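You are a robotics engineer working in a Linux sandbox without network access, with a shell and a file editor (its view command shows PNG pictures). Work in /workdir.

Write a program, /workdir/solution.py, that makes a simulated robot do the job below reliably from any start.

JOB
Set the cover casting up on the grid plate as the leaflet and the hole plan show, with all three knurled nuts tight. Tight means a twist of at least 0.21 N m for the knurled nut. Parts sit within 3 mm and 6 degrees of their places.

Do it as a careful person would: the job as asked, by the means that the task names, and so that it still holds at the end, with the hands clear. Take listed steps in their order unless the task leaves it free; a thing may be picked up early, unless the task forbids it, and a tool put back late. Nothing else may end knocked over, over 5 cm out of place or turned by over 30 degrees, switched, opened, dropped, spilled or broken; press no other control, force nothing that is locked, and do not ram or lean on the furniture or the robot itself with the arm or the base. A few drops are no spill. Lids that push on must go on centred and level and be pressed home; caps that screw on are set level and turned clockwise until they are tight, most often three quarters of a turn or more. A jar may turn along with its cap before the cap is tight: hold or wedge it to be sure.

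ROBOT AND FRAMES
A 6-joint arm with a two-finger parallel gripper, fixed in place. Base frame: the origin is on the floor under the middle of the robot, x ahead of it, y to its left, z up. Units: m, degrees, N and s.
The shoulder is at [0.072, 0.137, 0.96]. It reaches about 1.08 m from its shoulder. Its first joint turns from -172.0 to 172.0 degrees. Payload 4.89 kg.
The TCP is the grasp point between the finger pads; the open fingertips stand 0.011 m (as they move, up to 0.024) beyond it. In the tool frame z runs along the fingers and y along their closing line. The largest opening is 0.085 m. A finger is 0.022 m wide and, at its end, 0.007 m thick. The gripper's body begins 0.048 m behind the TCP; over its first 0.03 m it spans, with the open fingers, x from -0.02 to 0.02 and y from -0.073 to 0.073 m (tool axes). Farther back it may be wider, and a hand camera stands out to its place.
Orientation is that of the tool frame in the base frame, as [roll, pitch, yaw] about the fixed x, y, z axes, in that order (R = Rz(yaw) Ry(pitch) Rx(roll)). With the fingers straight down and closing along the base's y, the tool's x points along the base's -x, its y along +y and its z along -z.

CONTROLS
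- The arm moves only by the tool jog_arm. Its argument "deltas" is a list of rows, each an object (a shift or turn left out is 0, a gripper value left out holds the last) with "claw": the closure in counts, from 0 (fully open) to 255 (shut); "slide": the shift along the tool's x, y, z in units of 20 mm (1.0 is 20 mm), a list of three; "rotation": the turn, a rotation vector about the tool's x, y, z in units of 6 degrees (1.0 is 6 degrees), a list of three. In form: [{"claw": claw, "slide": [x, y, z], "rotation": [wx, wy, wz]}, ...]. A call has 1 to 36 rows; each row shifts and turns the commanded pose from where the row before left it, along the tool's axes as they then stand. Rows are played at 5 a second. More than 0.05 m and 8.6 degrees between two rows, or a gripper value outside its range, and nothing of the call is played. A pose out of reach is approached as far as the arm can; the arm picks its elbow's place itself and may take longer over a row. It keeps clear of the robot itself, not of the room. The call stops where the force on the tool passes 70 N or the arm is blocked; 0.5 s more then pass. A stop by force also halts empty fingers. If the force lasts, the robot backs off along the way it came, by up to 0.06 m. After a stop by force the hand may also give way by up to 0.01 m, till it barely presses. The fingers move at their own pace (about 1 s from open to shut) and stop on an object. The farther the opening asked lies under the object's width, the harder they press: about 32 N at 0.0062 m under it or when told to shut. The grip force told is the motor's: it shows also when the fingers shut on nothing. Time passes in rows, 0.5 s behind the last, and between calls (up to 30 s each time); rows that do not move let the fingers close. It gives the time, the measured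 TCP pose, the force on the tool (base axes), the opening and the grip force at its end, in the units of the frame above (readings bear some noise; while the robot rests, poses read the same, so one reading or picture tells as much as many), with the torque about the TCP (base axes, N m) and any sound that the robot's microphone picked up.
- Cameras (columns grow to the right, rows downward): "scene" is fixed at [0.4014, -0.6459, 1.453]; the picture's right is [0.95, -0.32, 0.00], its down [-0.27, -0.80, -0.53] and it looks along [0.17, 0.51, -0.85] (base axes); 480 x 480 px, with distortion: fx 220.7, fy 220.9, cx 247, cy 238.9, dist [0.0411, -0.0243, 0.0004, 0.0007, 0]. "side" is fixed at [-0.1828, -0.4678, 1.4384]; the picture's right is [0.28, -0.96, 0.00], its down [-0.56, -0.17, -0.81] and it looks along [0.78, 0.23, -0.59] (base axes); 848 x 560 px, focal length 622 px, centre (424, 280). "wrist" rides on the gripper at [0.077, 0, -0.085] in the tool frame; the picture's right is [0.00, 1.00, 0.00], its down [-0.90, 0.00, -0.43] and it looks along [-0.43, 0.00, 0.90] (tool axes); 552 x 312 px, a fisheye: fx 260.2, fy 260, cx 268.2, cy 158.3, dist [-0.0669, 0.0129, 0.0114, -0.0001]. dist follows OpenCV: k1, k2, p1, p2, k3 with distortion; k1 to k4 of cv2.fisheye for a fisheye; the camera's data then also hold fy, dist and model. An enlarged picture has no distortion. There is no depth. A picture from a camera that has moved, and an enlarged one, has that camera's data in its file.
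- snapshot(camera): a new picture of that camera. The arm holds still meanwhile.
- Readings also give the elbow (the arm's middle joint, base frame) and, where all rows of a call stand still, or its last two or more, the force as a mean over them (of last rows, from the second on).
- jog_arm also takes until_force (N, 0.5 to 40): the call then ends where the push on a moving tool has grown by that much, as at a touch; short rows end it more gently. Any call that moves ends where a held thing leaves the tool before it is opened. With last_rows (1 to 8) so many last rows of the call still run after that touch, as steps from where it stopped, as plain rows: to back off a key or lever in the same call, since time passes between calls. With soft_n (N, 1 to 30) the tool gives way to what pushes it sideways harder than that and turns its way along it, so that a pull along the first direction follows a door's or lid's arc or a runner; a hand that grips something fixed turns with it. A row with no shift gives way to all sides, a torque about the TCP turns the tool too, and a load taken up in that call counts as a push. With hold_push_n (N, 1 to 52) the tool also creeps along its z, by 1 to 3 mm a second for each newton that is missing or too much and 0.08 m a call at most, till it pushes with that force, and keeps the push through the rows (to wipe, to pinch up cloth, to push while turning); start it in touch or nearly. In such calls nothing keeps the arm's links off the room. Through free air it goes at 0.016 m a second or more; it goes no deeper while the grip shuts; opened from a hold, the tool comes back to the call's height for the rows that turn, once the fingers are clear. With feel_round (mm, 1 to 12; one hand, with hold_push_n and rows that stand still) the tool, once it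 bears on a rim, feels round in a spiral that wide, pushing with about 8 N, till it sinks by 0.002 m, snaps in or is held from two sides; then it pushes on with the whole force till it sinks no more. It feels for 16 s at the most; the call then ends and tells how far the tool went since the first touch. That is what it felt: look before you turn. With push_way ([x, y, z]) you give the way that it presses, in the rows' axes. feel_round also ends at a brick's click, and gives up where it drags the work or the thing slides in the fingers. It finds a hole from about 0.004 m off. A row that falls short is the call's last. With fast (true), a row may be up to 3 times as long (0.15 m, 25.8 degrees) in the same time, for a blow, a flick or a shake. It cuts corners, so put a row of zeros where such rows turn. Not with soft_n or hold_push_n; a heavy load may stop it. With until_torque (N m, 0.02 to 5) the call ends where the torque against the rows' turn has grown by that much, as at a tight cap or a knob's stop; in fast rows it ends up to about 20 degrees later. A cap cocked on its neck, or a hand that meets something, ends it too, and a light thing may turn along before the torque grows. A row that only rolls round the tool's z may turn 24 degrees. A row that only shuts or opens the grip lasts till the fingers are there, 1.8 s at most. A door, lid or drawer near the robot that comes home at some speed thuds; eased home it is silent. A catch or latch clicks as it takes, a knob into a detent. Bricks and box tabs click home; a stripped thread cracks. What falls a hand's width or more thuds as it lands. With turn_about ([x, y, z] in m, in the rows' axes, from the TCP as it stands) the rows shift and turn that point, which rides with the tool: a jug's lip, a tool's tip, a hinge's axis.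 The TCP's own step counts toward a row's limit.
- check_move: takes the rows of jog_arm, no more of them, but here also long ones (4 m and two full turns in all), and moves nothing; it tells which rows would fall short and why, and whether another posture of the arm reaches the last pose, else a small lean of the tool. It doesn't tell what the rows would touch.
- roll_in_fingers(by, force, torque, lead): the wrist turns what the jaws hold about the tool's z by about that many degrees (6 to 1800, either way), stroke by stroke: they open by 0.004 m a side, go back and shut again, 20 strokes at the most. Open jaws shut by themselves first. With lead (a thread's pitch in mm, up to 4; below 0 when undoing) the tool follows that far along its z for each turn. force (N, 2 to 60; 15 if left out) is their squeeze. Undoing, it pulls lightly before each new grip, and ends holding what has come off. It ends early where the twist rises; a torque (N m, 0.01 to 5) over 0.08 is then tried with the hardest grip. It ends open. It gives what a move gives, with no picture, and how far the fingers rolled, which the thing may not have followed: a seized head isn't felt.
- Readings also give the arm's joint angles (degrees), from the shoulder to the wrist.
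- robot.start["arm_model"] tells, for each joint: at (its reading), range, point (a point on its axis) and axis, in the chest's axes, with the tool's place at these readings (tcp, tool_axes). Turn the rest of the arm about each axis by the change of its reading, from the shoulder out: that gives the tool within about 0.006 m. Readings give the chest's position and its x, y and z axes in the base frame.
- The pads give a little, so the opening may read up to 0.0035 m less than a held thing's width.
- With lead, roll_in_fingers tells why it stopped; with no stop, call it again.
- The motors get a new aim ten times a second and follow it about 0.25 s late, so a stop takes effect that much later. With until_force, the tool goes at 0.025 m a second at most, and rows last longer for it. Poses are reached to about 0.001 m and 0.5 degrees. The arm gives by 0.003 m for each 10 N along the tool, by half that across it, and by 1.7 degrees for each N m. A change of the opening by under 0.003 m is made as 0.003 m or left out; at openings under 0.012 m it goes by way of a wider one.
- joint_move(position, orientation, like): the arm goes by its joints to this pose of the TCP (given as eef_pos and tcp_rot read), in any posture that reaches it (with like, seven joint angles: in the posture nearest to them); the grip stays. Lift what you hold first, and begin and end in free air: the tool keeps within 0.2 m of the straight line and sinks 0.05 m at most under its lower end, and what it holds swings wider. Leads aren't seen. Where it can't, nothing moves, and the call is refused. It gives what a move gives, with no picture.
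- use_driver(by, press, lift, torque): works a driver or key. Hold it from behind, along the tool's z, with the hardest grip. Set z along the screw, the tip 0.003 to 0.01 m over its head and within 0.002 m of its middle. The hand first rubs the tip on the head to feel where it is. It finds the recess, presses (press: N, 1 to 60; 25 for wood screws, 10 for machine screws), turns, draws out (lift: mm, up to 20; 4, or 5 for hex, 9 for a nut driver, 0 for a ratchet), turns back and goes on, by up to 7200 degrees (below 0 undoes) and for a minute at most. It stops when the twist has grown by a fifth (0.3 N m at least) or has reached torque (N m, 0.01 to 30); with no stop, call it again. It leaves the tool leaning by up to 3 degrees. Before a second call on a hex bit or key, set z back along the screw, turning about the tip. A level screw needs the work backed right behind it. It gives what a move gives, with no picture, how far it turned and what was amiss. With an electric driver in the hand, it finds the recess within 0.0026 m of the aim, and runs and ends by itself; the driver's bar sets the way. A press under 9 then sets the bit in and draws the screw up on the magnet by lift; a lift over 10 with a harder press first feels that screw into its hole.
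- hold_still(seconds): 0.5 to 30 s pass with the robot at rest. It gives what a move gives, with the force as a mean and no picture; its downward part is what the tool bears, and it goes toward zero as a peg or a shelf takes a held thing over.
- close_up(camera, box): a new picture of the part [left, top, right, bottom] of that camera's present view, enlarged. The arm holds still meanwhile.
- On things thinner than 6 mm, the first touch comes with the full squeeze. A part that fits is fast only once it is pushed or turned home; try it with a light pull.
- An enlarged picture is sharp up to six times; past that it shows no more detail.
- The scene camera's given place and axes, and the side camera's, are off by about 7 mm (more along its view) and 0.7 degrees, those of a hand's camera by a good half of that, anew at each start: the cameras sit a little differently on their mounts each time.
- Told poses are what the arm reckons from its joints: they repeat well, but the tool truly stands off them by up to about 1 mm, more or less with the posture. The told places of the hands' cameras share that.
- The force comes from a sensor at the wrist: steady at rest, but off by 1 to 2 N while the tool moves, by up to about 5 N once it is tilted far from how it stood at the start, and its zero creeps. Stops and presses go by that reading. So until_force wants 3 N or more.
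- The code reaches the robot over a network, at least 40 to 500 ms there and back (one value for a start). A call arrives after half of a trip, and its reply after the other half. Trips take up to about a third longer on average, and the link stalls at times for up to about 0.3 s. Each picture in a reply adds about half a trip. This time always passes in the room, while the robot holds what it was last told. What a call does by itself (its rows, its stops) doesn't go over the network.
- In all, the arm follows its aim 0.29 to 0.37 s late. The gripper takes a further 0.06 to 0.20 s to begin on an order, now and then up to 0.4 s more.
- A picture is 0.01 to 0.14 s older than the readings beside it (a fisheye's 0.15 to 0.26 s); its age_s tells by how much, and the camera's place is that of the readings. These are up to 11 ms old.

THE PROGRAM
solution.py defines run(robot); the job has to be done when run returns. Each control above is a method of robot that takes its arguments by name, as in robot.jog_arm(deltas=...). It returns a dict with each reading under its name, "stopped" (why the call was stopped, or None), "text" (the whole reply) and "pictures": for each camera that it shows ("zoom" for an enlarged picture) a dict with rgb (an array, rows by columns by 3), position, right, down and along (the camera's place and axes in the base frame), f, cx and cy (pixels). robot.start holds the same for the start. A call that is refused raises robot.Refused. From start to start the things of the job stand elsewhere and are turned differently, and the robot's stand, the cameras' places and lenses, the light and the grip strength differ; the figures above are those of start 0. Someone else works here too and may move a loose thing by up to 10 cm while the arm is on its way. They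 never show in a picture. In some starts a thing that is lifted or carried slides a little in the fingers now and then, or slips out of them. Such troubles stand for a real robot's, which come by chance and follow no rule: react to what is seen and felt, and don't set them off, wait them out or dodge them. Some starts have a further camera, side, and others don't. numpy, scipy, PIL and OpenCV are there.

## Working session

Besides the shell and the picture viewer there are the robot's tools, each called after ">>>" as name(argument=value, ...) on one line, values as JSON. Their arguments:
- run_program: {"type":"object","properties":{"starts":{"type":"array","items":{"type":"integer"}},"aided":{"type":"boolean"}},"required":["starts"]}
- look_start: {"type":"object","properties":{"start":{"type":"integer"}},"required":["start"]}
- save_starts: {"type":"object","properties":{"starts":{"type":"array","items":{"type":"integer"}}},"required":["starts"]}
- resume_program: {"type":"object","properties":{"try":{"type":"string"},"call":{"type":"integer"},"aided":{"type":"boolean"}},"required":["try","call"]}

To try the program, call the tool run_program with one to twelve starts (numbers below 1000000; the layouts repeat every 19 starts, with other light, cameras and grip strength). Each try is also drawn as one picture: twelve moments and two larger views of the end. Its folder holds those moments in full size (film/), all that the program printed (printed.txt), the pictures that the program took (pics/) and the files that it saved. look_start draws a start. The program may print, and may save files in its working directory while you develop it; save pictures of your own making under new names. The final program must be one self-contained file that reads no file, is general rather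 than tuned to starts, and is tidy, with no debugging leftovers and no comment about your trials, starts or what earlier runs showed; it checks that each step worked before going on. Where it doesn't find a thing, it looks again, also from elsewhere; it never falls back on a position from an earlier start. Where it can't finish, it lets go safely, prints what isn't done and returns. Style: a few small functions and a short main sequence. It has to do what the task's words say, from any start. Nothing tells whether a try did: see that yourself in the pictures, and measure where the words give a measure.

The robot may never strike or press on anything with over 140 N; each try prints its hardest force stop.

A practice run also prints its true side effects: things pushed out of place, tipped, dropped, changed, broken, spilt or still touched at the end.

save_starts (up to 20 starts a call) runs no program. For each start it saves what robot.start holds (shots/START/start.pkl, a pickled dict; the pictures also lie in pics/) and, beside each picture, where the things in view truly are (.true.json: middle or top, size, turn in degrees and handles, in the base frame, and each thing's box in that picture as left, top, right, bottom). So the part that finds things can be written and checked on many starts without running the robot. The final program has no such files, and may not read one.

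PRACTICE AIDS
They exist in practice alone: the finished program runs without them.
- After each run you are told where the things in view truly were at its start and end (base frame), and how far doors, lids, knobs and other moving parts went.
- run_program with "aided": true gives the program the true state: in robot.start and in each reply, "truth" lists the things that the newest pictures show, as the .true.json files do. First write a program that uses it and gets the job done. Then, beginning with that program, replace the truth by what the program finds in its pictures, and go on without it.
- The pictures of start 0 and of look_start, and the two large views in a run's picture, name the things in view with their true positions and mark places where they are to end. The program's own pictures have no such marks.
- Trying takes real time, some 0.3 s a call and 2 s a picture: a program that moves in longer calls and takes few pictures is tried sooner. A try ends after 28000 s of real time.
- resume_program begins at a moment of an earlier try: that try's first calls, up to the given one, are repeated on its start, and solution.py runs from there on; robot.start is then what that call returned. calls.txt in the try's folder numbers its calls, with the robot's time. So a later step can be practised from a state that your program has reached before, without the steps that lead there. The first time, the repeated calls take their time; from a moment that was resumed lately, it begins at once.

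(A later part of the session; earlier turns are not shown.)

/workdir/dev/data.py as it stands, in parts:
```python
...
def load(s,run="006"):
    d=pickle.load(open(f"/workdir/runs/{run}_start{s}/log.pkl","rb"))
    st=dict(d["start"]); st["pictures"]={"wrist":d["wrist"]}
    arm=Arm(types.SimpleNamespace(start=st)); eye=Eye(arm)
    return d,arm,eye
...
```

```bash
cd /workdir/dev; cat p1_geometry.py p2_shapes.py p3_arm.py
```

```text
"""Sets the cover casting up on the grid plate, as the set-up sheet and the hole plan show.

Everything is found with the wrist camera, by fitting the parts' known shapes to its pictures.
Poses are 4x4 matrices in the base frame; lengths are in metres and angles in degrees.
"""
from dataclasses import dataclass, field
from functools import cached_property
from itertools import product

import cv2
import numpy as np
from scipy.optimize import least_squares
from scipy.spatial import ConvexHull, cKDTree
from scipy.spatial.transform import Rotation

MM = 0.001
UP = np.array([0.0, 0.0, 1.0])


class Trouble(Exception):
    """A step did not work out."""


# ---------------------------------------------------------------- poses

def frame(rotation=np.eye(3), position=(0, 0, 0)):
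    pose = np.eye(4)
    pose[:3, :3], pose[:3, 3] = rotation, position
    return pose


def shift(x=0.0, y=0.0, z=0.0):
    return frame(position=(x, y, z))


def turn(x=0.0, y=0.0, z=0.0):
    return frame(Rotation.from_rotvec([x, y, z], degrees=True).as_matrix())


def nudge(step):
    """The pose of a small step: three shifts in mm and a rotation vector in degrees."""
    return shift(*np.multiply(step[:3], MM)) @ turn(*step[3:6])


def inverse(pose):
    return frame(pose[:3, :3].T, -pose[:3, :3].T @ pose[:3, 3])


def apply(pose, points):
    return np.asarray(points) @ pose[:3, :3].T + pose[:3, 3]


def raised(pose, height):
    return shift(z=height) @ pose


def unit(vectors):
    return vectors / (np.linalg.norm(vectors, axis=-1, keepdims=True) + 1e-12)


def rotation_vector(pose):
    return Rotation.from_matrix(pose[:3, :3]).as_rotvec(degrees=True)


def heading(vector):
    return np.degrees(np.arctan2(vector[1], vector[0]))


def angle(a, b):
    return np.degrees(np.arccos(np.clip(unit(np.asarray(a)) @ unit(np.asarray(b)), -1, 1)))


def wrapped(degrees):
    return (degrees + 180) % 360 - 180


def fingers_down(yaw):
    """The tool pointing down, with its camera looking out along the given heading."""
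    return turn(z=yaw) @ turn(y=180)


# ---------------------------------------------------------------- shapes (given in mm)

def ring(radius, z, x=0, y=0):
    steps = np.radians(np.arange(0, 360, 10))
    return np.column_stack([x + radius * np.cos(steps), y + radius * np.sin(steps), np.full(36, z)]) * MM


def lathe(*profile, x=0, y=0):
    """A convex turned piece, from (height, radius) pairs."""
    return np.vstack([ring(radius, z, x, y) for z, radius in profile])


def block(xs, ys, zs):
    return np.array(list(product(xs, ys, zs))) * MM


@dataclass
class Shape:
    """What a thing looks like and the room it takes, as convex pieces."""
    colour: str
    pieces: list                                 # of that colour
    blinds: list = field(default_factory=list)   # of other looks, hiding some of the outline
    bulk: list = field(default_factory=list)     # only in the way
    holes: list = field(default_factory=list)    # rims, open upward

    @cached_property
    def corners(self):
        return np.vstack(self.pieces + self.blinds + self.bulk)

    @cached_property
    def middle(self):
        return (self.corners.min(0) + self.corners.max(0)) / 2

    @cached_property
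    def radius(self):
        return np.linalg.norm(self.corners - self.middle, axis=1).max()

    @cached_property
    def skin(self):
        """Points all over the surface, for clearance checks."""
        clouds = []
        for piece in self.pieces + self.blinds + self.bulk:
            cell = np.clip(np.ptp(piece, axis=0).max() / 50, 2.5 * MM, 8 * MM)
            for a, b, c in piece[ConvexHull(piece).simplices]:
                shares = np.linspace(0, 1, int(np.linalg.norm([b - a, c - a, c - b], axis=1).max() / cell * 1.5) + 2)
                s, t = (grid.reshape(-1, 1) for grid in np.meshgrid(shares, shares))
                points = a + s * (1 - t) * (b - a) + s * t * (c - a)
                clouds.append((np.round(points / cell), points))
        cells, points = (np.vstack(column) for column in zip(*clouds))
        outermost = np.argsort(-np.linalg.norm(points - self.middle, axis=1))
        return points[outermost][np.unique(cells[outermost], axis=0, return_index=True)[1]]


PITCH = 40
PLATE_HEIGHT = 22 * MM
STUDS = ("B1", "F1", "D4")
HOLES = [column + row for column in "ABCDEFG" for row in "12345" if column + row not in STUDS]


def grid_place(name):
    """Where a hole of the plan lies on the plate, in mm."""
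    return dict(x=(ord(name[0]) - ord("D")) * PITCH, y=(int(name[1]) - 3) * PITCH)


def card(width):
    """A card that leans back over its foot."""
    face, foot = (np.vstack([block((-width / 2, width / 2), (y,), (z,)) for y, z in ((0, 0), end)])
                  for end in ((150, 260), (190, 0)))
    return Shape("pale", [face, foot], bulk=[np.vstack([face, foot])])


def rounded_square(half, corner, *heights):
    centres = product((corner - half, half - corner), repeat=2)
    return np.vstack([ring(corner, z, x, y) for x, y in centres for z in heights])


SPIGOT = lathe((0, 4.6), (1.5, 5.5), (12, 5.5))
BALL = lathe(*[(45 - 8 * np.cos(a), 8 * np.sin(a)) for a in np.radians(np.arange(10, 180, 20))])
SHAPES = {
    "plate": Shape("pale", [], holes=[ring(6, 0, **grid_place(name)) for name in HOLES],
                   bulk=[block((-145, 145), (-105, 105), (-22, 0))]
                   + [block((145 * side, 165 * side), (-11, 11), (-22, -17)) for side in (-1, 1)]
                   + [lathe((-17, 5), (-14, 5), x=156 * side) for side in (-1, 1)]
                   + [lathe((0, 7.5), (6, 7.5), **grid_place(name)) for name in STUDS]
                   + [lathe((0, 4), (66, 4), **grid_place(name)) for name in STUDS]),
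    "sheet": card(420),
    "plan": card(300),
    "rack": Shape("pale", [block((-70, 70), (-70, 70), (20,))], bulk=[block((-70, 70), (-70, 70), (0, 20))]),
    "holder": Shape("navy", [block((-70, 70), (-21, 21), (0, 3)), block((-68, 68), (-6.5, 6.5), (3, 12))]),
    "casting": Shape("pale", [rounded_square(53, 9, 10)], bulk=[rounded_square(53, 9, 0, 10), lathe((10, 20), (32, 20))],
                     holes=[ring(5.8, 10, -40, 40), ring(5.8, 10, 40, 0), ring(13, 32)]),
    "washer": Shape("pale", [ring(11.4, 7)], bulk=[lathe((0, 12), (7, 12))], holes=[ring(5.35, 7)]),
    "clamp": Shape("dark", [np.vstack([block((-51, 26), (-11, 11), (0, 12)), block((47,), (-11, 11), (0, 5))])],
                   holes=[ring(4.8, 12), ring(4.6, 12, x=-40)]),
    "nut": Shape("brass", [lathe((0, 9), (5, 9)), lathe((5, 14.4), (18, 14.4))], holes=[ring(4.3, 18)]),
    "button": Shape("dark", [SPIGOT, lathe((12, 9.5), (12.5, 10), (31, 10), (32, 9))]),
    "dowel": Shape("brass", [SPIGOT, lathe((12, 8.5), (12.5, 9), (27.5, 9), (28, 8.5)), lathe((28, 5), (41, 5), (47, 2.3))]),
    "heel": Shape("blue", [SPIGOT, lathe((12, 8.5), (12.5, 9), (41.5, 9), (42, 8.5)), lathe((42, 3.5), (45.5, 3.5), (48, 2))]),
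    "ball": Shape("red", [SPIGOT, lathe((12, 8.5), (12.5, 9), (26, 9), (29.5, 3.5)), lathe((29, 3.5), (38, 3.5))], blinds=[BALL]),
}


def tip_depth(opening):
    """How far the fingertips stand beyond the TCP."""
    return np.sqrt(0.057 ** 2 - (opening / 2 - 0.005) ** 2) - 0.0328


def hand_boxes(opening):
    """The hand as boxes [low corner, high corner] in the tool frame; the camera comes last."""
    half, tip = opening / 2 / MM, tip_depth(opening) / MM
    finger = [((-11, half, tip - 38), (11, half + 7.5, tip)),
              ((-8, half, tip - 38), (8, half + 13.5, tip - 4)),
              ((-14, half, tip - 55), (14, half + 32, tip - 37)),
              ((-20, half * 0.6, -92), (20, max(half + 32, 66), tip - 50))]
    mirrored = [((x0, -y1, z0), (x1, -y0, z1)) for (x0, y0, z0), (x1, y1, z1) in finger]
    body = [((-20, -42, -92), (20, 42, -48)), ((-38, -38, -200), (38, 38, -88)),
            ((-57, -16, -122), (-30, 16, -78)), ((30, -14, -125), (99, 14, -78))]
    return np.array(finger + mirrored + body) * MM


# ---------------------------------------------------------------- the arm

class Arm:
    """Straight moves to absolute poses, and what the arm can reach."""

    def __init__(self, robot):
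        self.robot, self.reading = robot, robot.start
        model = robot.start["arm_model"]
        points = np.array(model["point"]) + robot.start["chest position"]
        across = np.array(model["axis"][1])
        self.shoulder = points[0]
        self.side_step = (points[5] - points[0]) @ across
        self.links = [np.linalg.norm(np.cross(points[b] - points[a], across)) for a, b in ((1, 3), (3, 4))]
        self.wrist_link = np.linalg.norm(np.cross(points[6] - points[5], model["axis"][6]))
        self.hand_length = (np.array(model["tcp"]) - model["point"][5]) @ np.array(model["axis"][6])

    @property
    def pose(self):
        rotation = Rotation.from_euler("xyz", self.reading["tcp_rot"], degrees=True)
        return frame(rotation.as_matrix(), self.reading["eef_pos"])

    @property
    def opening(self):
        return self.reading["gripper_width"]

    def posture(self, pose):
        """The base and tool joint angles and the places of the wrist's joints; None out of reach."""
        outer = pose[:3, 3] - self.hand_length * pose[:3, 2]
        radius = np.linalg.norm((outer - self.shoulder)[:2])
        if radius < 2 * self.side_step:
            return None
        base = heading(outer - self.shoulder) - np.degrees(np.arcsin(self.side_step / radius))
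        ahead, across = turn(z=base)[:3, :2].T
        link = np.cross(pose[:3, 2], across)
        if np.linalg.norm(link) < 0.4:
            return None
        link = unit(link)
        inner = outer - self.wrist_link * link
        span = inner - self.shoulder - self.side_step * across
        roll = heading([-link @ pose[:3, 0], link @ pose[:3, 1]])
        if span @ ahead < 0.24 or np.linalg.norm(span) > sum(self.links) - 0.015:
            return None
        return base, roll, np.array([outer, inner, inner - self.side_step * across])

    def reaches(self, pose):
        posture = self.posture(pose)
        return posture is not None and abs(posture[1]) < 165

    def within_reach(self, pose):
        """The pose, drawn toward the arm's working range if it lies outside."""
        for _ in range(40):
            if self.posture(pose) is None:
                out = (pose[:3, 3] - self.shoulder)[:2]
                pose = shift(*unit(out) * np.sign(0.6 - np.linalg.norm(out)) * 0.01) @ pose
        return pose

    def lean_and_yaw(self, pose):
        """Splits a pose into its lean from upright and a yaw that the tool's joint can follow."""
        lean = unit(np.cross(-UP, pose[:3, 2])) * angle(-UP, pose[:3, 2])
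        yaw = heading(-(turn(*-lean) @ pose)[:3, 0])
        bearing = heading(pose[:3, 3] - self.shoulder)
        base, roll = (self.posture(pose) or (bearing - 12, wrapped(bearing - 12 - yaw)))[:2]
        return np.r_[lean, base - roll + wrapped(yaw - base + roll)]

    def rows(self, poses, stride):
        rows, last = [], self.pose
        for goal in poses:
            origin, a, b = last[:3, 3], self.lean_and_yaw(last), self.lean_and_yaw(goal)
            swing = np.linalg.norm(b[:3] - a[:3]) + abs(b[3] - a[3])
            count = int(max(np.linalg.norm(goal[:3, 3] - origin) / stride, swing / 8)) + 1
            for share in np.arange(1, count + 1) / count:
                mix = a + share * (b - a)
                pose = shift(*origin + share * (goal[:3, 3] - origin)) @ turn(*mix[:3]) @ fingers_down(mix[3])
                step, last = inverse(last) @ pose, pose
                rows.append({"slide": (step[:3, 3] / 0.02).tolist(), "rotation": (rotation_vector(step) / 6).tolist()})
        return rows

    def jog(self, rows, **options):
        """Plays the rows, and tells why they were stopped, if they were."""
        for first in range(0, len(rows), 36):
            self.reading = self.robot.jog_arm(deltas=rows[first:first + 36], **options)
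            if self.reading["stopped"]:
                return self.reading["stopped"]
        return None

    def move(self, *poses, stride=0.045, opening=None):
        """Moves through free air by way of the poses, and comes to rest at the last."""
        rows = self.rows(poses, stride) + [{"slide": [0, 0, 0]}] * 2
        if opening is not None:
            rows[0]["claw"] = claw_counts(opening)
        stopped = self.jog(rows)
        if stopped or np.linalg.norm((self.pose - poses[-1])[:3, 3]) > 0.01:
            raise Trouble(f"a move fell short: {stopped}")

    def set_opening(self, opening):
        self.jog([{"claw": claw_counts(opening)}])


def claw_counts(opening):
    return int(np.interp(opening, [0, 0.0103, 0.0423, 0.0644, 0.085], [255, 224, 128, 64, 0]))
```

```bash
cd /workdir/dev; cat p4_view.py p5_fit.py p6_plate.py
```

```text
# ---------------------------------------------------------------- pictures

class View:
    """An undistorted picture of the wrist camera, with the place it was taken from."""

    def __init__(self, picture, eye):
        self.raw, self.eye, self.f = picture["rgb"], eye, picture["f"]
        self.centre = np.array([picture["cx"], picture["cy"]]) - 0.5
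        self.told = camera_pose(picture)
        self.hand, self.opening = self.told @ inverse(eye.mount), eye.arm.opening

    @property
    def pose(self):
        return self.told @ self.eye.correction

    def project(self, points, pose=None):
        pose = self.pose if pose is None else pose
        local = (points - pose[:3, 3]) @ pose[:3, :3]
        return self.f * local[..., :2] / np.maximum(local[..., 2:], 0.01) + self.centre

    def at_height(self, pixels, height):
        """Where the rays of the pixels meet a level plane."""
        flat = (np.asarray(pixels, float) - self.centre) / self.f
        rays = np.concatenate([flat, np.ones_like(flat[..., :1])], -1) @ self.pose[:3, :3].T
        return self.pose[:3, 3] + rays * (height - self.pose[2, 3]) / np.minimum(rays[..., 2:], -0.02)

    def pixel_size(self, point):
        return max((point - self.pose[:3, 3]) @ self.pose[:3, 2], 0.05) / self.f

    def shows(self, points, against_hand=False):
        """Which points are in the picture and not behind the hand (nor before it, if so asked)."""
        pixels = self.project(points)
        inside = ((pixels > 3) & (pixels < np.array(self.raw.shape[1::-1]) - 4)).all(-1)
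        to_hand = inverse(self.hand)
        origin = apply(to_hand, self.pose[:3, 3])
        rays = apply(to_hand, points)[..., None, None, :] - origin + 1e-9
        cuts = (hand_boxes(self.opening)[:-1] - origin) / rays
        enter, leave = cuts.min(-2).max(-1), cuts.max(-2).min(-1)
        return inside & ~((enter < leave) & (enter > 0) & ((enter < 0.98) | against_hand)).any(-1)

    def cover(self, pieces, margin=1):
        """A mask of the pixels that these convex pieces take."""
        mask = np.zeros(self.raw.shape[:2], np.uint8)
        for piece in pieces:
            cv2.fillConvexPoly(mask, cv2.convexHull(np.round(self.project(piece)).astype(np.int32)), 1)
        return cv2.dilate(mask, np.ones((2 * margin + 1,) * 2, np.uint8)).astype(np.float32)

    @cached_property
    def clear(self):
        """1 where the picture shows the room, 0 where it shows the hand."""
        boxes = hand_boxes(self.opening)[:9]
        return 1 - self.cover([apply(self.hand, list(product(*box.T))) for box in boxes], 3)

    @cached_property
    def rgb(self):
        return cv2.GaussianBlur(self.raw.astype(np.float32), None, 0.7) * self.eye.balance

    @cached_property
    def grey(self):
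        return self.rgb.mean(2)

    @cached_property
    def colours(self):
        """For each colour of the job's things, how much each pixel looks like it (0 to 1)."""
        red, green, blue = np.log(self.rgb + 10).transpose(2, 0, 1)
        warm, gold, cold = red - green, green - blue, blue - red
        neutral = ramp(abs(cold), 0.27, 0.13) * ramp(abs(gold - warm), 0.25, 0.15)
        wood = ramp(abs(cold + 0.36), 0.2, 0.13) * ramp(abs(gold - warm), 0.18, 0.1) * ramp(self.grey, 35, 50)
        plenty = (wood > 0.5).mean() > 0.08
        level = np.median(self.grey[wood > 0.5]) if plenty else 0.5 * np.percentile(self.grey, 80)
        bright = ramp(self.grey / level, 0.95, 1.25)
        return {"wood": wood, "pale": neutral * bright, "dark": neutral * (1 - bright),
                "brass": ramp(gold - warm, 0.1, 0.26) * ramp(-cold, 0.05, 0.2), "red": ramp(warm - gold, 0.2, 0.5),
                "blue": ramp(cold, -0.05, 0.25) * ramp(-warm, 0.0, 0.14),
                "navy": ramp(cold, 0.05, 0.25) * ramp(-warm, 0.25, 0.15)}


def ramp(values, none, full):
    return np.clip((values - none) / (full - none), 0, 1)


def camera_pose(picture):
    axes = np.column_stack([picture["right"], picture["down"], picture["along"]])
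    return frame(Rotation.from_matrix(axes).as_matrix(), picture["position"])


def sample(image, pixels, outside=0.0):
    """The image's values at an array of pixel places."""
    flat = np.clip(pixels, -9, 9999).reshape(-1, 2).astype(np.float32)
    padded = np.concatenate([flat, np.zeros((-len(flat) % 512, 2), np.float32)]).reshape(-1, 512, 2)
    values = cv2.remap(image, padded, None, cv2.INTER_LINEAR, borderValue=(outside,) * 4)
    return values.reshape(-1, *image.shape[2:])[:len(flat)].reshape(pixels.shape[:-1] + image.shape[2:])


class Eye:
    """The wrist camera: how it sits on the hand, and enlarged pictures of places in the room."""

    def __init__(self, arm):
        self.arm, self.lens = arm, arm.robot.start["pictures"]["wrist"]
        self.mount = inverse(arm.pose) @ camera_pose(self.lens)
        self.correction = np.eye(4)
        self.balance = np.ones(3, np.float32)

    def shoot(self, point, radius):
        """A picture of about that radius round the point."""
        local = apply(inverse(self.arm.pose @ self.mount), point)
        off_axis = np.radians(angle(local, UP))
        spread = off_axis * (1 + self.lens["dist"][0] * off_axis ** 2)
        middle = self.lens["f"] * spread * unit(local[:2]) + [self.lens["cx"], self.lens["cy"]]
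        half = self.lens["f"] * np.arctan(radius / np.linalg.norm(local)) * 0.95
        size = np.array(self.lens["rgb"].shape[1::-1])
        low, high = np.clip(middle - half, 0, size - 40), np.clip(middle + half, 40, size)
        reply = self.arm.robot.close_up(camera="wrist", box=[int(edge) for edge in (*low, *high)])
        return View(reply["pictures"]["zoom"], self)

    def aimed(self, point, distance, attitude):
        """The tool pose of that attitude which has the point on the camera's axis."""
        seen = apply(attitude @ self.mount, [0, 0, distance]) - attitude[:3, 3]
        return frame(attitude[:3, :3], point - seen)


# ---------------------------------------------------------------- fitting shapes to pictures

def rim(points, view, spacing):
    """Evenly spread points of a convex piece's outline, their outward normals in the picture, and its polygon."""
    pixels = view.project(points)
    order = cv2.convexHull(pixels.astype(np.float32), returnPoints=False).ravel()
    order = np.append(order, order[0])
    sides = np.diff(pixels[order], axis=0)
    walked = np.append(0, np.cumsum(np.linalg.norm(sides, axis=1)))
    stops = np.linspace(0, walked[-1], int(np.clip(walked[-1] / spacing, 12, 150)), endpoint=False) + 1e-6
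    normals = unit(sides)[:, ::-1] * [1, -1]
    spread = np.column_stack([np.interp(stops, walked, axis) for axis in points[order].T])
    side = np.clip(np.searchsorted(walked, stops) - 1, 0, len(sides) - 1)
    return spread, normals[side], (normals, (normals * pixels[order[:-1]]).sum(1))


def outline(shape, pose, view, spacing=1.5 * MM):
    """The edges of a shape: points, their normals in the picture, and which are rims of holes."""
    size = view.pixel_size(apply(pose, shape.middle))
    spacing = max(spacing / size, 2)
    solids = [rim(apply(pose, piece), view, spacing) for piece in shape.pieces + shape.blinds]
    found = []
    for points, normals, own in solids[:len(shape.pieces)]:
        probes = view.project(points) + normals * (0.5 + 0.5 * MM / size)
        free = np.ones(len(points), bool)
        for _, _, polygon in solids:
            free &= (probes @ polygon[0].T > polygon[1]).any(1)
        found.append((points[free], normals[free], np.zeros(free.sum(), bool)))
    if angle(pose[:3, 2], view.pose[:3, 3] - pose[:3, 3]) < 70:
        for points, normals, _ in (rim(apply(pose, hole), view, spacing) for hole in shape.holes):
            found.append((points, -normals, np.ones(len(points), bool)))
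    if not found:
        return np.zeros((0, 3)), np.zeros((0, 2)), np.zeros(0, bool)
    return [np.concatenate(column) for column in zip(*found)]


@dataclass
class Edges:
    """Points of a shape (in its own frame) and the picture's edges that were found for them."""
    view: View
    points: np.ndarray
    normals: np.ndarray
    pixels: np.ndarray
    noise: float
    sought: int

    def misses(self, pose, camera=None):
        gaps = self.view.project(apply(pose, self.points), camera) - self.pixels
        return (gaps * self.normals).sum(1) / self.noise


def find_edges(shape, pose, view, search):
    """Looks across the outline for the step from the shape's colour to something else."""
    points, normals, is_hole = outline(shape, pose, view)
    shown = view.shows(points, against_hand=shape.colour == "dark")
    points, normals, is_hole = points[shown], normals[shown], is_hole[shown]
    size = view.pixel_size(apply(pose, shape.middle))
    reach, gap = int(search / size + 2.5), int(max(1.1 * MM / size, 2))
    pixels = view.project(points)
    if len(points) == 0:
        return Edges(view, points, normals, pixels, 1.0, 0)
    lines = pixels[:, None] + np.arange(-reach - gap, reach + gap + 1)[:, None] * normals[:, None]
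    rgb, like = sample(view.rgb, lines), sample(view.colours[shape.colour], lines)
    step = (rgb[:, :-2] - rgb[:, 2:])[:, gap - 1:gap + 2 * reach]
    into_hole = np.maximum(step.mean(2), 0) * np.sqrt(3)
    off_shape = np.linalg.norm(step, axis=2) * np.clip(2 * (like[:, :-2 * gap] - like[:, 2 * gap:]), 0, 1)
    strength = np.where(is_hole[:, None], into_hole, off_shape)
    strength *= np.exp(-0.5 * (np.arange(-reach, reach + 1) / reach) ** 2)
    best = strength[:, 1:-1].argmax(1) + 1
    before, peak, after = (strength[np.arange(len(best)), best + k] for k in (-1, 0, 1))
    good = (peak > 5) & (peak >= before) & (peak >= after)
    offset = best - reach + 0.5 * (after - before) / np.maximum(2 * peak - before - after, 1e-6)
    return Edges(view, apply(inverse(pose), points[good]), normals[good], (pixels + offset[:, None] * normals)[good],
                 0.35 + 0.1 * MM / size, len(points))


def robust_step(misses, step, slack, spread, worth=40):
    """The step that explains the edges best, with outliers set aside and slack as its prior."""
    for _ in range(4):
        errors = misses(step)
        slopes = np.column_stack([(misses(step + 0.01 * axis) - errors) / 0.01 for axis in np.eye(len(step))])
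        weights = min(1, worth / max(len(errors), 1)) / (1 + (errors / spread) ** 2)
        normal = slopes.T @ (slopes * weights[:, None]) + np.diag(1 / slack ** 2)
        step = step - np.linalg.solve(normal, slopes.T @ (errors * weights) + step / slack ** 2)
    return step


def fit(shape, pose, views, slack, search=4 * MM, axes=np.eye(4)):
    """Refines a pose; slack is how far it may be off (mm, degrees) along and about the given axes.

    Returns the pose and the share of its outline that the pictures bear out.
    """
    pivot = frame(axes[:3, :3], apply(pose, shape.middle))
    rest = inverse(pivot) @ pose
    step, slack = np.zeros(6), np.array(slack, float)
    for reach, spread in ((search, 8), (search * 0.7, 5), (search * 0.4, 3), (1 * MM, 1.5), (0.7 * MM, 1.5)):
        edges = [find_edges(shape, pivot @ nudge(step) @ rest, view, reach) for view in views]

        def misses(trial):
            return np.concatenate([edge.misses(pivot @ nudge(trial) @ rest) for edge in edges])

        step = robust_step(misses, step, slack, spread)
    return pivot @ nudge(step) @ rest, (abs(misses(step)) < 3).sum() / max(sum(edge.sought for edge in edges), 20)


def match(shape, pose, views, cell, span):
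    """Slides a shape over a level grid of places; gives the best likeness (0 to 1) and its pose."""
    steps = np.arange(-span, span + 1) * cell
    offsets = np.array([(x, y, 0) for x in steps for y in steps])
    contrast, seen, full = np.zeros(len(offsets)), np.zeros(len(offsets)), 1
    for view in views:
        points, normals, is_hole = outline(shape, pose, view, spacing=shape.radius / 6)
        points, normals = points[~is_hole], normals[~is_hole] * cell / view.pixel_size(apply(pose, shape.middle))
        if len(points) == 0 or not view.shows(np.vstack([points + corner for corner in offsets[[0, span, -1]]])).any():
            continue
        pixels = view.project(points + offsets[:, None])
        clear, like = sample(view.clear, pixels), view.colours[shape.colour]
        for depth in (0.75, 2):
            contrast += (clear * (sample(like, pixels - depth * normals) - sample(like, pixels + depth * normals))).sum(1) / 2
        seen, full = seen + clear.sum(1), max(full, len(points))
    scores = contrast / np.maximum(seen, 0.7 * full)
    return scores.max(), shift(*offsets[scores.argmax()]) @ pose


# ---------------------------------------------------------------- the plate, and the camera's seat on the hand

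USUAL_BENCH = 0.74


def level_grid(centre, cell, columns, rows):
    """A grid of points in the xy plane of a pose."""
    xs, ys = (np.arange(-count, count + 1) * cell for count in (columns, rows))
    return apply(centre, np.stack(np.broadcast_arrays(xs[None], ys[:, None], 0.0), -1))


def dark_spots(view, height):
    """The places of hole-sized dark spots on a level plane."""
    plane = level_grid(shift(*view.at_height(view.centre, height)), 2 * MM, 300, 300)
    flat = sample(view.grey, view.project(plane))
    around = cv2.medianBlur(np.minimum(flat, 255).astype(np.uint8), 13) + np.float32(8)
    darkness = 1 - cv2.GaussianBlur(flat, None, 1.2) / around
    return plane[(darkness == cv2.dilate(darkness, np.ones((9, 9)))) & (darkness > 0.25) & (around > 70)]


def plate_in(view):
    """The rough pose of the grid plate, or of the plate turned about, if the view shows its holes."""
    spots = dark_spots(view, USUAL_BENCH + PLATE_HEIGHT)
    tree, pattern = cKDTree(spots), np.array([hole.mean(0) for hole in SHAPES["plate"].holes])
    best, most = None, 22
    for a, b in tree.query_pairs(2.3 * PITCH * MM):
        for way in (spots[b] - spots[a], spots[a] - spots[b]):
            scale = np.linalg.norm(way) / (2 * PITCH * MM)
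            if scale < 0.85:
                continue
            middle, origin = (spots[a] + spots[b]) / 2, view.pose[:3, 3]
            gaps, _ = tree.query(apply(shift(*middle) @ turn(z=heading(way)), pattern * scale))
            count = np.exp(-(gaps / 0.008) ** 2).sum()
            if count > most:
                best, most = shift(*origin + (middle - origin) / scale) @ turn(z=heading(way)), count
    return best


def plate_fitted(view):
    """The pose of the plate from one close view; the studs tell which way round it lies."""
    rough = plate_in(view)
    if rough is None:
        return None
    fits = [fit(SHAPES["plate"], rough @ turn(z=half), [view], (5, 5, 10, 0.5, 0.5, 3), 5 * MM) for half in (0, 180)]
    pose, quality = max(fits, key=lambda result: result[1])
    return pose if quality > 0.6 else None


def find_plate(arm, eye):
    """Looks round from above until the plate is seen, then from close by."""
    base = arm.posture(arm.pose)[0]
    for radius, bearing in product((0.5, 0.65), sorted([base, -80, -45, -10, 25, 60], key=lambda b: abs(b - base))):
        pose = shift(*arm.shoulder[:2]) @ turn(z=bearing) @ shift(radius, arm.side_step, USUAL_BENCH + 0.38) @ fingers_down(0)
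        arm.move(pose)
        rough = plate_in(eye.shoot(apply(pose @ eye.mount, [0, 0, 0.5]), 0.45))
        if rough is not None:
            ahead = rough[:3, 1] * np.sign(rough[:3, 1] @ (rough[:3, 3] - arm.shoulder))
            arm.move(arm.within_reach(eye.aimed(rough[:3, 3], 0.33, fingers_down(heading(ahead)))))
            plate = plate_fitted(eye.shoot(rough[:3, 3], 0.18))
            if plate is not None:
                return plate
    raise Trouble("the grid plate was not found")


def solve_mount(eye, plate, views):
    """Finds the camera's true seat and the plate's pose from views of its holes."""
    step, slack = np.zeros(12), np.array([9, 9, 9, 0.1, 0.1, 3] + [4, 4, 4, 0.5, 0.5, 0.5])
    plate = shift(*plate[:3, 3]) @ turn(z=heading(plate[:3, 0]))
    own = [fit(SHAPES["plate"], plate, [view], (9, 9, 9, 0.5, 0.5, 1), 6 * MM)[0] for view in views]
    edges = [find_edges(SHAPES["plate"], pose, view, 1 * MM) for pose, view in zip(own, views)]

    def misses(trial):
        return np.concatenate([edge.misses(plate @ nudge(trial), edge.view.told @ nudge(trial[6:])) for edge in edges])

    for spread in (30, 5, 2):
        step = robust_step(misses, step, slack, spread, worth=2000)
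    if np.median(abs(misses(step))) > 1.5:
        raise Trouble("the views of the plate do not agree")
    eye.correction = nudge(step[6:])
    return plate @ nudge(step)


def set_white(eye, view, plate):
    """Takes the bare plate for grey."""
    colours = sample(view.raw.astype(np.float32), view.project(level_grid(plate, 5 * MM, 26, 18))).reshape(-1, 3)
    colours = colours[(colours.min(1) > 90) & (colours.max(1) < 248)]
    if len(colours) > 50:
        eye.balance = np.median(colours.mean(1, keepdims=True) / colours, axis=0)
```

```bash
cd /workdir/dev; cat data.py viz.py; cat ../solution.py
```

```text
import pickle, json, types, glob
for f in sorted(glob.glob("/workdir/dev/p[0-9]_*.py")):
    exec(compile(open(f).read(),f,"exec"))
STARTS=[0,1,2,3,5,8,13,15,18]
def load(s,run="006"):
    d=pickle.load(open(f"/workdir/runs/{run}_start{s}/log.pkl","rb"))
    st=dict(d["start"]); st["pictures"]={"wrist":d["wrist"]}
    arm=Arm(types.SimpleNamespace(start=st)); eye=Eye(arm)
    return d,arm,eye
def truth(s): return json.load(open(f"/workdir/shots/{s%19}/pics/000_side.true.json"))["things"]
exec(open("/workdir/dev/viz.py").read())
def prepared(s):
    d,arm,eye=load(s)
    cal=[View(z,eye) for z in d['log'] if z['tag']=='cal']
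    p=plate_fitted(cal[0]); p=solve_mount(eye,p,cal); set_white(eye,cal[0],p)
    return arm,eye,p,[View(z,eye) for z in d['log'] if z['tag']=='wide']
def draw(view, items, scale=1, extras=False):
    im=cv2.resize(np.ascontiguousarray(view.raw[...,::-1]),None,fx=scale,fy=scale,interpolation=cv2.INTER_CUBIC)
    for it in items:
        shape,pose=it[:2]; shape=SHAPES[shape] if isinstance(shape,str) else shape
        if extras:
            for pc in shape.blinds+shape.bulk:
                pts,_,_=rim(apply(pose,pc),view,3)
                for u in (view.project(pts)+.5)*scale: cv2.circle(im,(int(u[0]),int(u[1])),0,(255,0,255),-1)
        pts,n,h=outline(shape,pose,view,0.7*MM)
        for u in (view.project(pts)+.5)*scale: cv2.circle(im,(int(u[0]),int(u[1])),0 if scale<2 else 1,(0,255,0),-1)
        if len(it)>2:
            u=view.project(apply(pose,shape.middle))*scale
            if abs(u).max()<5000: cv2.putText(im,it[2],(int(u[0])+8,int(u[1])-8),0,.38,(0,255,255),1)
    return im
def tile(ims,n,path):
    ims=list(ims); h=max(i.shape[0] for i in ims); w=max(i.shape[1] for i in ims)
    ims=[np.pad(i,((0,h-i.shape[0]),(0,w-i.shape[1]),(0,0))) for i in ims]; ims+=[ims[0]*0]*(-len(ims)%n)
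    cv2.imwrite(path,np.vstack([np.hstack(ims[i:i+n]) for i in range(0,len(ims),n)]))
import pickle
for f in ("p1_geometry","p3_arm","p4_view","p6_plate0"): exec(open(f"/workdir/dev/{f}.py").read())
class Rec:
    def __init__(s,robot): s.robot=robot; s.log=[]; s.start=robot.start; s.Refused=robot.Refused; s.last=robot.start; s.tag=""
    def jog_arm(s,**k): s.last=s.robot.jog_arm(**k); return s.last
    def close_up(s,**k):
        r=s.robot.close_up(**k); z=dict(r["pictures"]["zoom"]); z["tag"]=s.tag; z["r"]={k:v for k,v in s.last.items() if k not in("pictures","text")}; s.log.append(z); return r
def run(robot):
    robot=Rec(robot); arm=Arm(robot); eye=Eye(arm)
    base=arm.posture(arm.pose)[0]
    plate=None
    for swing in (0,-40,40):
        pose=shift(*arm.shoulder[:2])@turn(z=base+swing)@shift(0.5,arm.side_step,1.12)@fingers_down(0)
        arm.move(pose); robot.tag="find"
        v=eye.shoot(apply(pose@eye.mount,[0,0,0.5]),0.45)
        plate=plate_in(v,0.762)
        if plate is not None: break
    yaw=heading(plate[:3,1]); 
    for y,lean,d in [(0,0,.3),(80,0,.26),(0,20,.26),(-80,0,.26)]:
        arm.move(eye.aimed(plate[:3,3],d,fingers_down(yaw+y)@turn(y=lean))); robot.tag="cal"
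        eye.shoot(plate[:3,3],.13)
    for u in (-.4,-.2,0,.2,.4):
        pose=plate@shift(u,-.013,.29)@fingers_down(90)
        while not arm.reaches(pose): pose=shift(*(0.02*unit(arm.shoulder-pose[:3,3])[:2]))@pose
        arm.move(pose); robot.tag="wide"
        eye.shoot(apply(plate,[u,-.03,0]),0.27)
    pickle.dump(dict(log=robot.log,plate=plate,start={k:v for k,v in robot.start.items() if k!="pictures"},wrist=robot.start["pictures"]["wrist"]),open("log.pkl","wb"))
```

View /workdir/start0/pics/000_side.png

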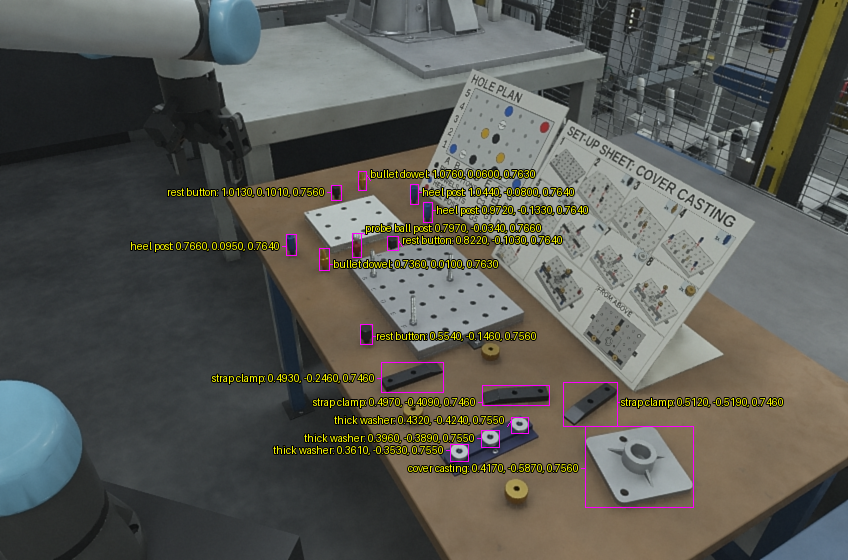

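```bash
cd /workdir; ls -t v | head -40; python3 -c "
import json
for t in json.load(open('shots/0/pics/000_side.true.json'))['things']: print(t)
"
```

```text
a.png
b.png
all.png
sides2.png
sides1.png
side0.png
scene1.png
scene0.png
{'name': 'rest button', 'centre': [1.013, 0.101, 0.756], 'size': [0.02, 0.02, 0.032], 'yaw': 73.0, 'tilt': 0, 'foot_top_z': [0.74, 0.772], 'box': [331, 185, 341, 200]}
{'name': 'rest button', 'centre': [0.822, -0.103, 0.764], 'size': [0.02, 0.02, 0.032], 'yaw': 54.0, 'tilt': 0, 'foot_top_z': [0.748, 0.78], 'box': [387, 236, 398, 250]}
{'name': 'rest button', 'centre': [0.554, -0.146, 0.756], 'size': [0.02, 0.02, 0.032], 'yaw': 54.0, 'tilt': 0, 'foot_top_z': [0.74, 0.772], 'box': [360, 324, 372, 344]}
{'name': 'bullet dowel', 'centre': [0.736, 0.01, 0.763], 'size': [0.018, 0.018, 0.047], 'yaw': -23.0, 'tilt': 0, 'foot_top_z': [0.74, 0.787], 'box': [319, 248, 329, 270]}
{'name': 'bullet dowel', 'centre': [1.076, 0.06, 0.763], 'size': [0.018, 0.018, 0.047], 'yaw': -23.0, 'tilt': 0, 'foot_top_z': [0.74, 0.787], 'box': [358, 171, 366, 190]}
{'name': 'heel post', 'centre': [0.972, -0.133, 0.764], 'size': [0.018, 0.018, 0.048], 'yaw': 125.0, 'tilt': 0, 'foot_top_z': [0.74, 0.788], 'box': [423, 202, 432, 222]}
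{'name': 'heel post', 'centre': [1.044, -0.08, 0.764], 'size': [0.018, 0.018, 0.048], 'yaw': 104.0, 'tilt': 0, 'foot_top_z': [0.74, 0.788], 'box': [410, 184, 418, 204]}
{'name': 'heel post', 'centre': [0.766, 0.095, 0.764], 'size': [0.018, 0.018, 0.048], 'yaw': 72.0, 'tilt': 0, 'foot_top_z': [0.74, 0.788], 'box': [286, 234, 296, 255]}
{'name': 'probe ball post', 'centre': [0.797, -0.034, 0.766], 'size': [0.018, 0.018, 0.053], 'yaw': -121.0, 'tilt': 0, 'foot_top_z': [0.74, 0.793], 'box': [352, 233, 361, 257]}
{'name': 'cover casting', 'centre': [0.417, -0.587, 0.756], 'size': [0.106, 0.106, 0.032], 'yaw': 29.0, 'tilt': 0, 'foot_top_z': [0.74, 0.772], 'box': [585, 426, 693, 507]}
{'name': 'strap clamp', 'centre': [0.497, -0.409, 0.746], 'size': [0.098, 0.022, 0.012], 'yaw': -69.0, 'tilt': 0, 'foot_top_z': [0.74, 0.752], 'box': [482, 385, 549, 405]}
{'name': 'thick washer', 'centre': [0.361, -0.353, 0.755], 'size': [0.024, 0.024, 0.007], 'yaw': -135.0, 'tilt': 0, 'foot_top_z': [0.752, 0.759], 'box': [450, 444, 468, 461]}
{'name': 'strap clamp', 'centre': [0.493, -0.246, 0.746], 'size': [0.098, 0.022, 0.012], 'yaw': 132.0, 'tilt': 0, 'foot_top_z': [0.74, 0.752], 'box': [381, 362, 443, 392]}
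{'name': 'thick washer', 'centre': [0.396, -0.389, 0.755], 'size': [0.024, 0.024, 0.007], 'yaw': -134.0, 'tilt': 0, 'foot_top_z': [0.752, 0.759], 'box': [481, 430, 499, 447]}
{'name': 'strap clamp', 'centre': [0.512, -0.519, 0.746], 'size': [0.098, 0.022, 0.012], 'yaw': -35.0, 'tilt': 0, 'foot_top_z': [0.74, 0.752], 'box': [563, 382, 617, 426]}
{'name': 'thick washer', 'centre': [0.432, -0.424, 0.755], 'size': [0.024, 0.024, 0.007], 'yaw': -135.0, 'tilt': 0, 'foot_top_z': [0.752, 0.759], 'box': [511, 417, 528, 433]}
```

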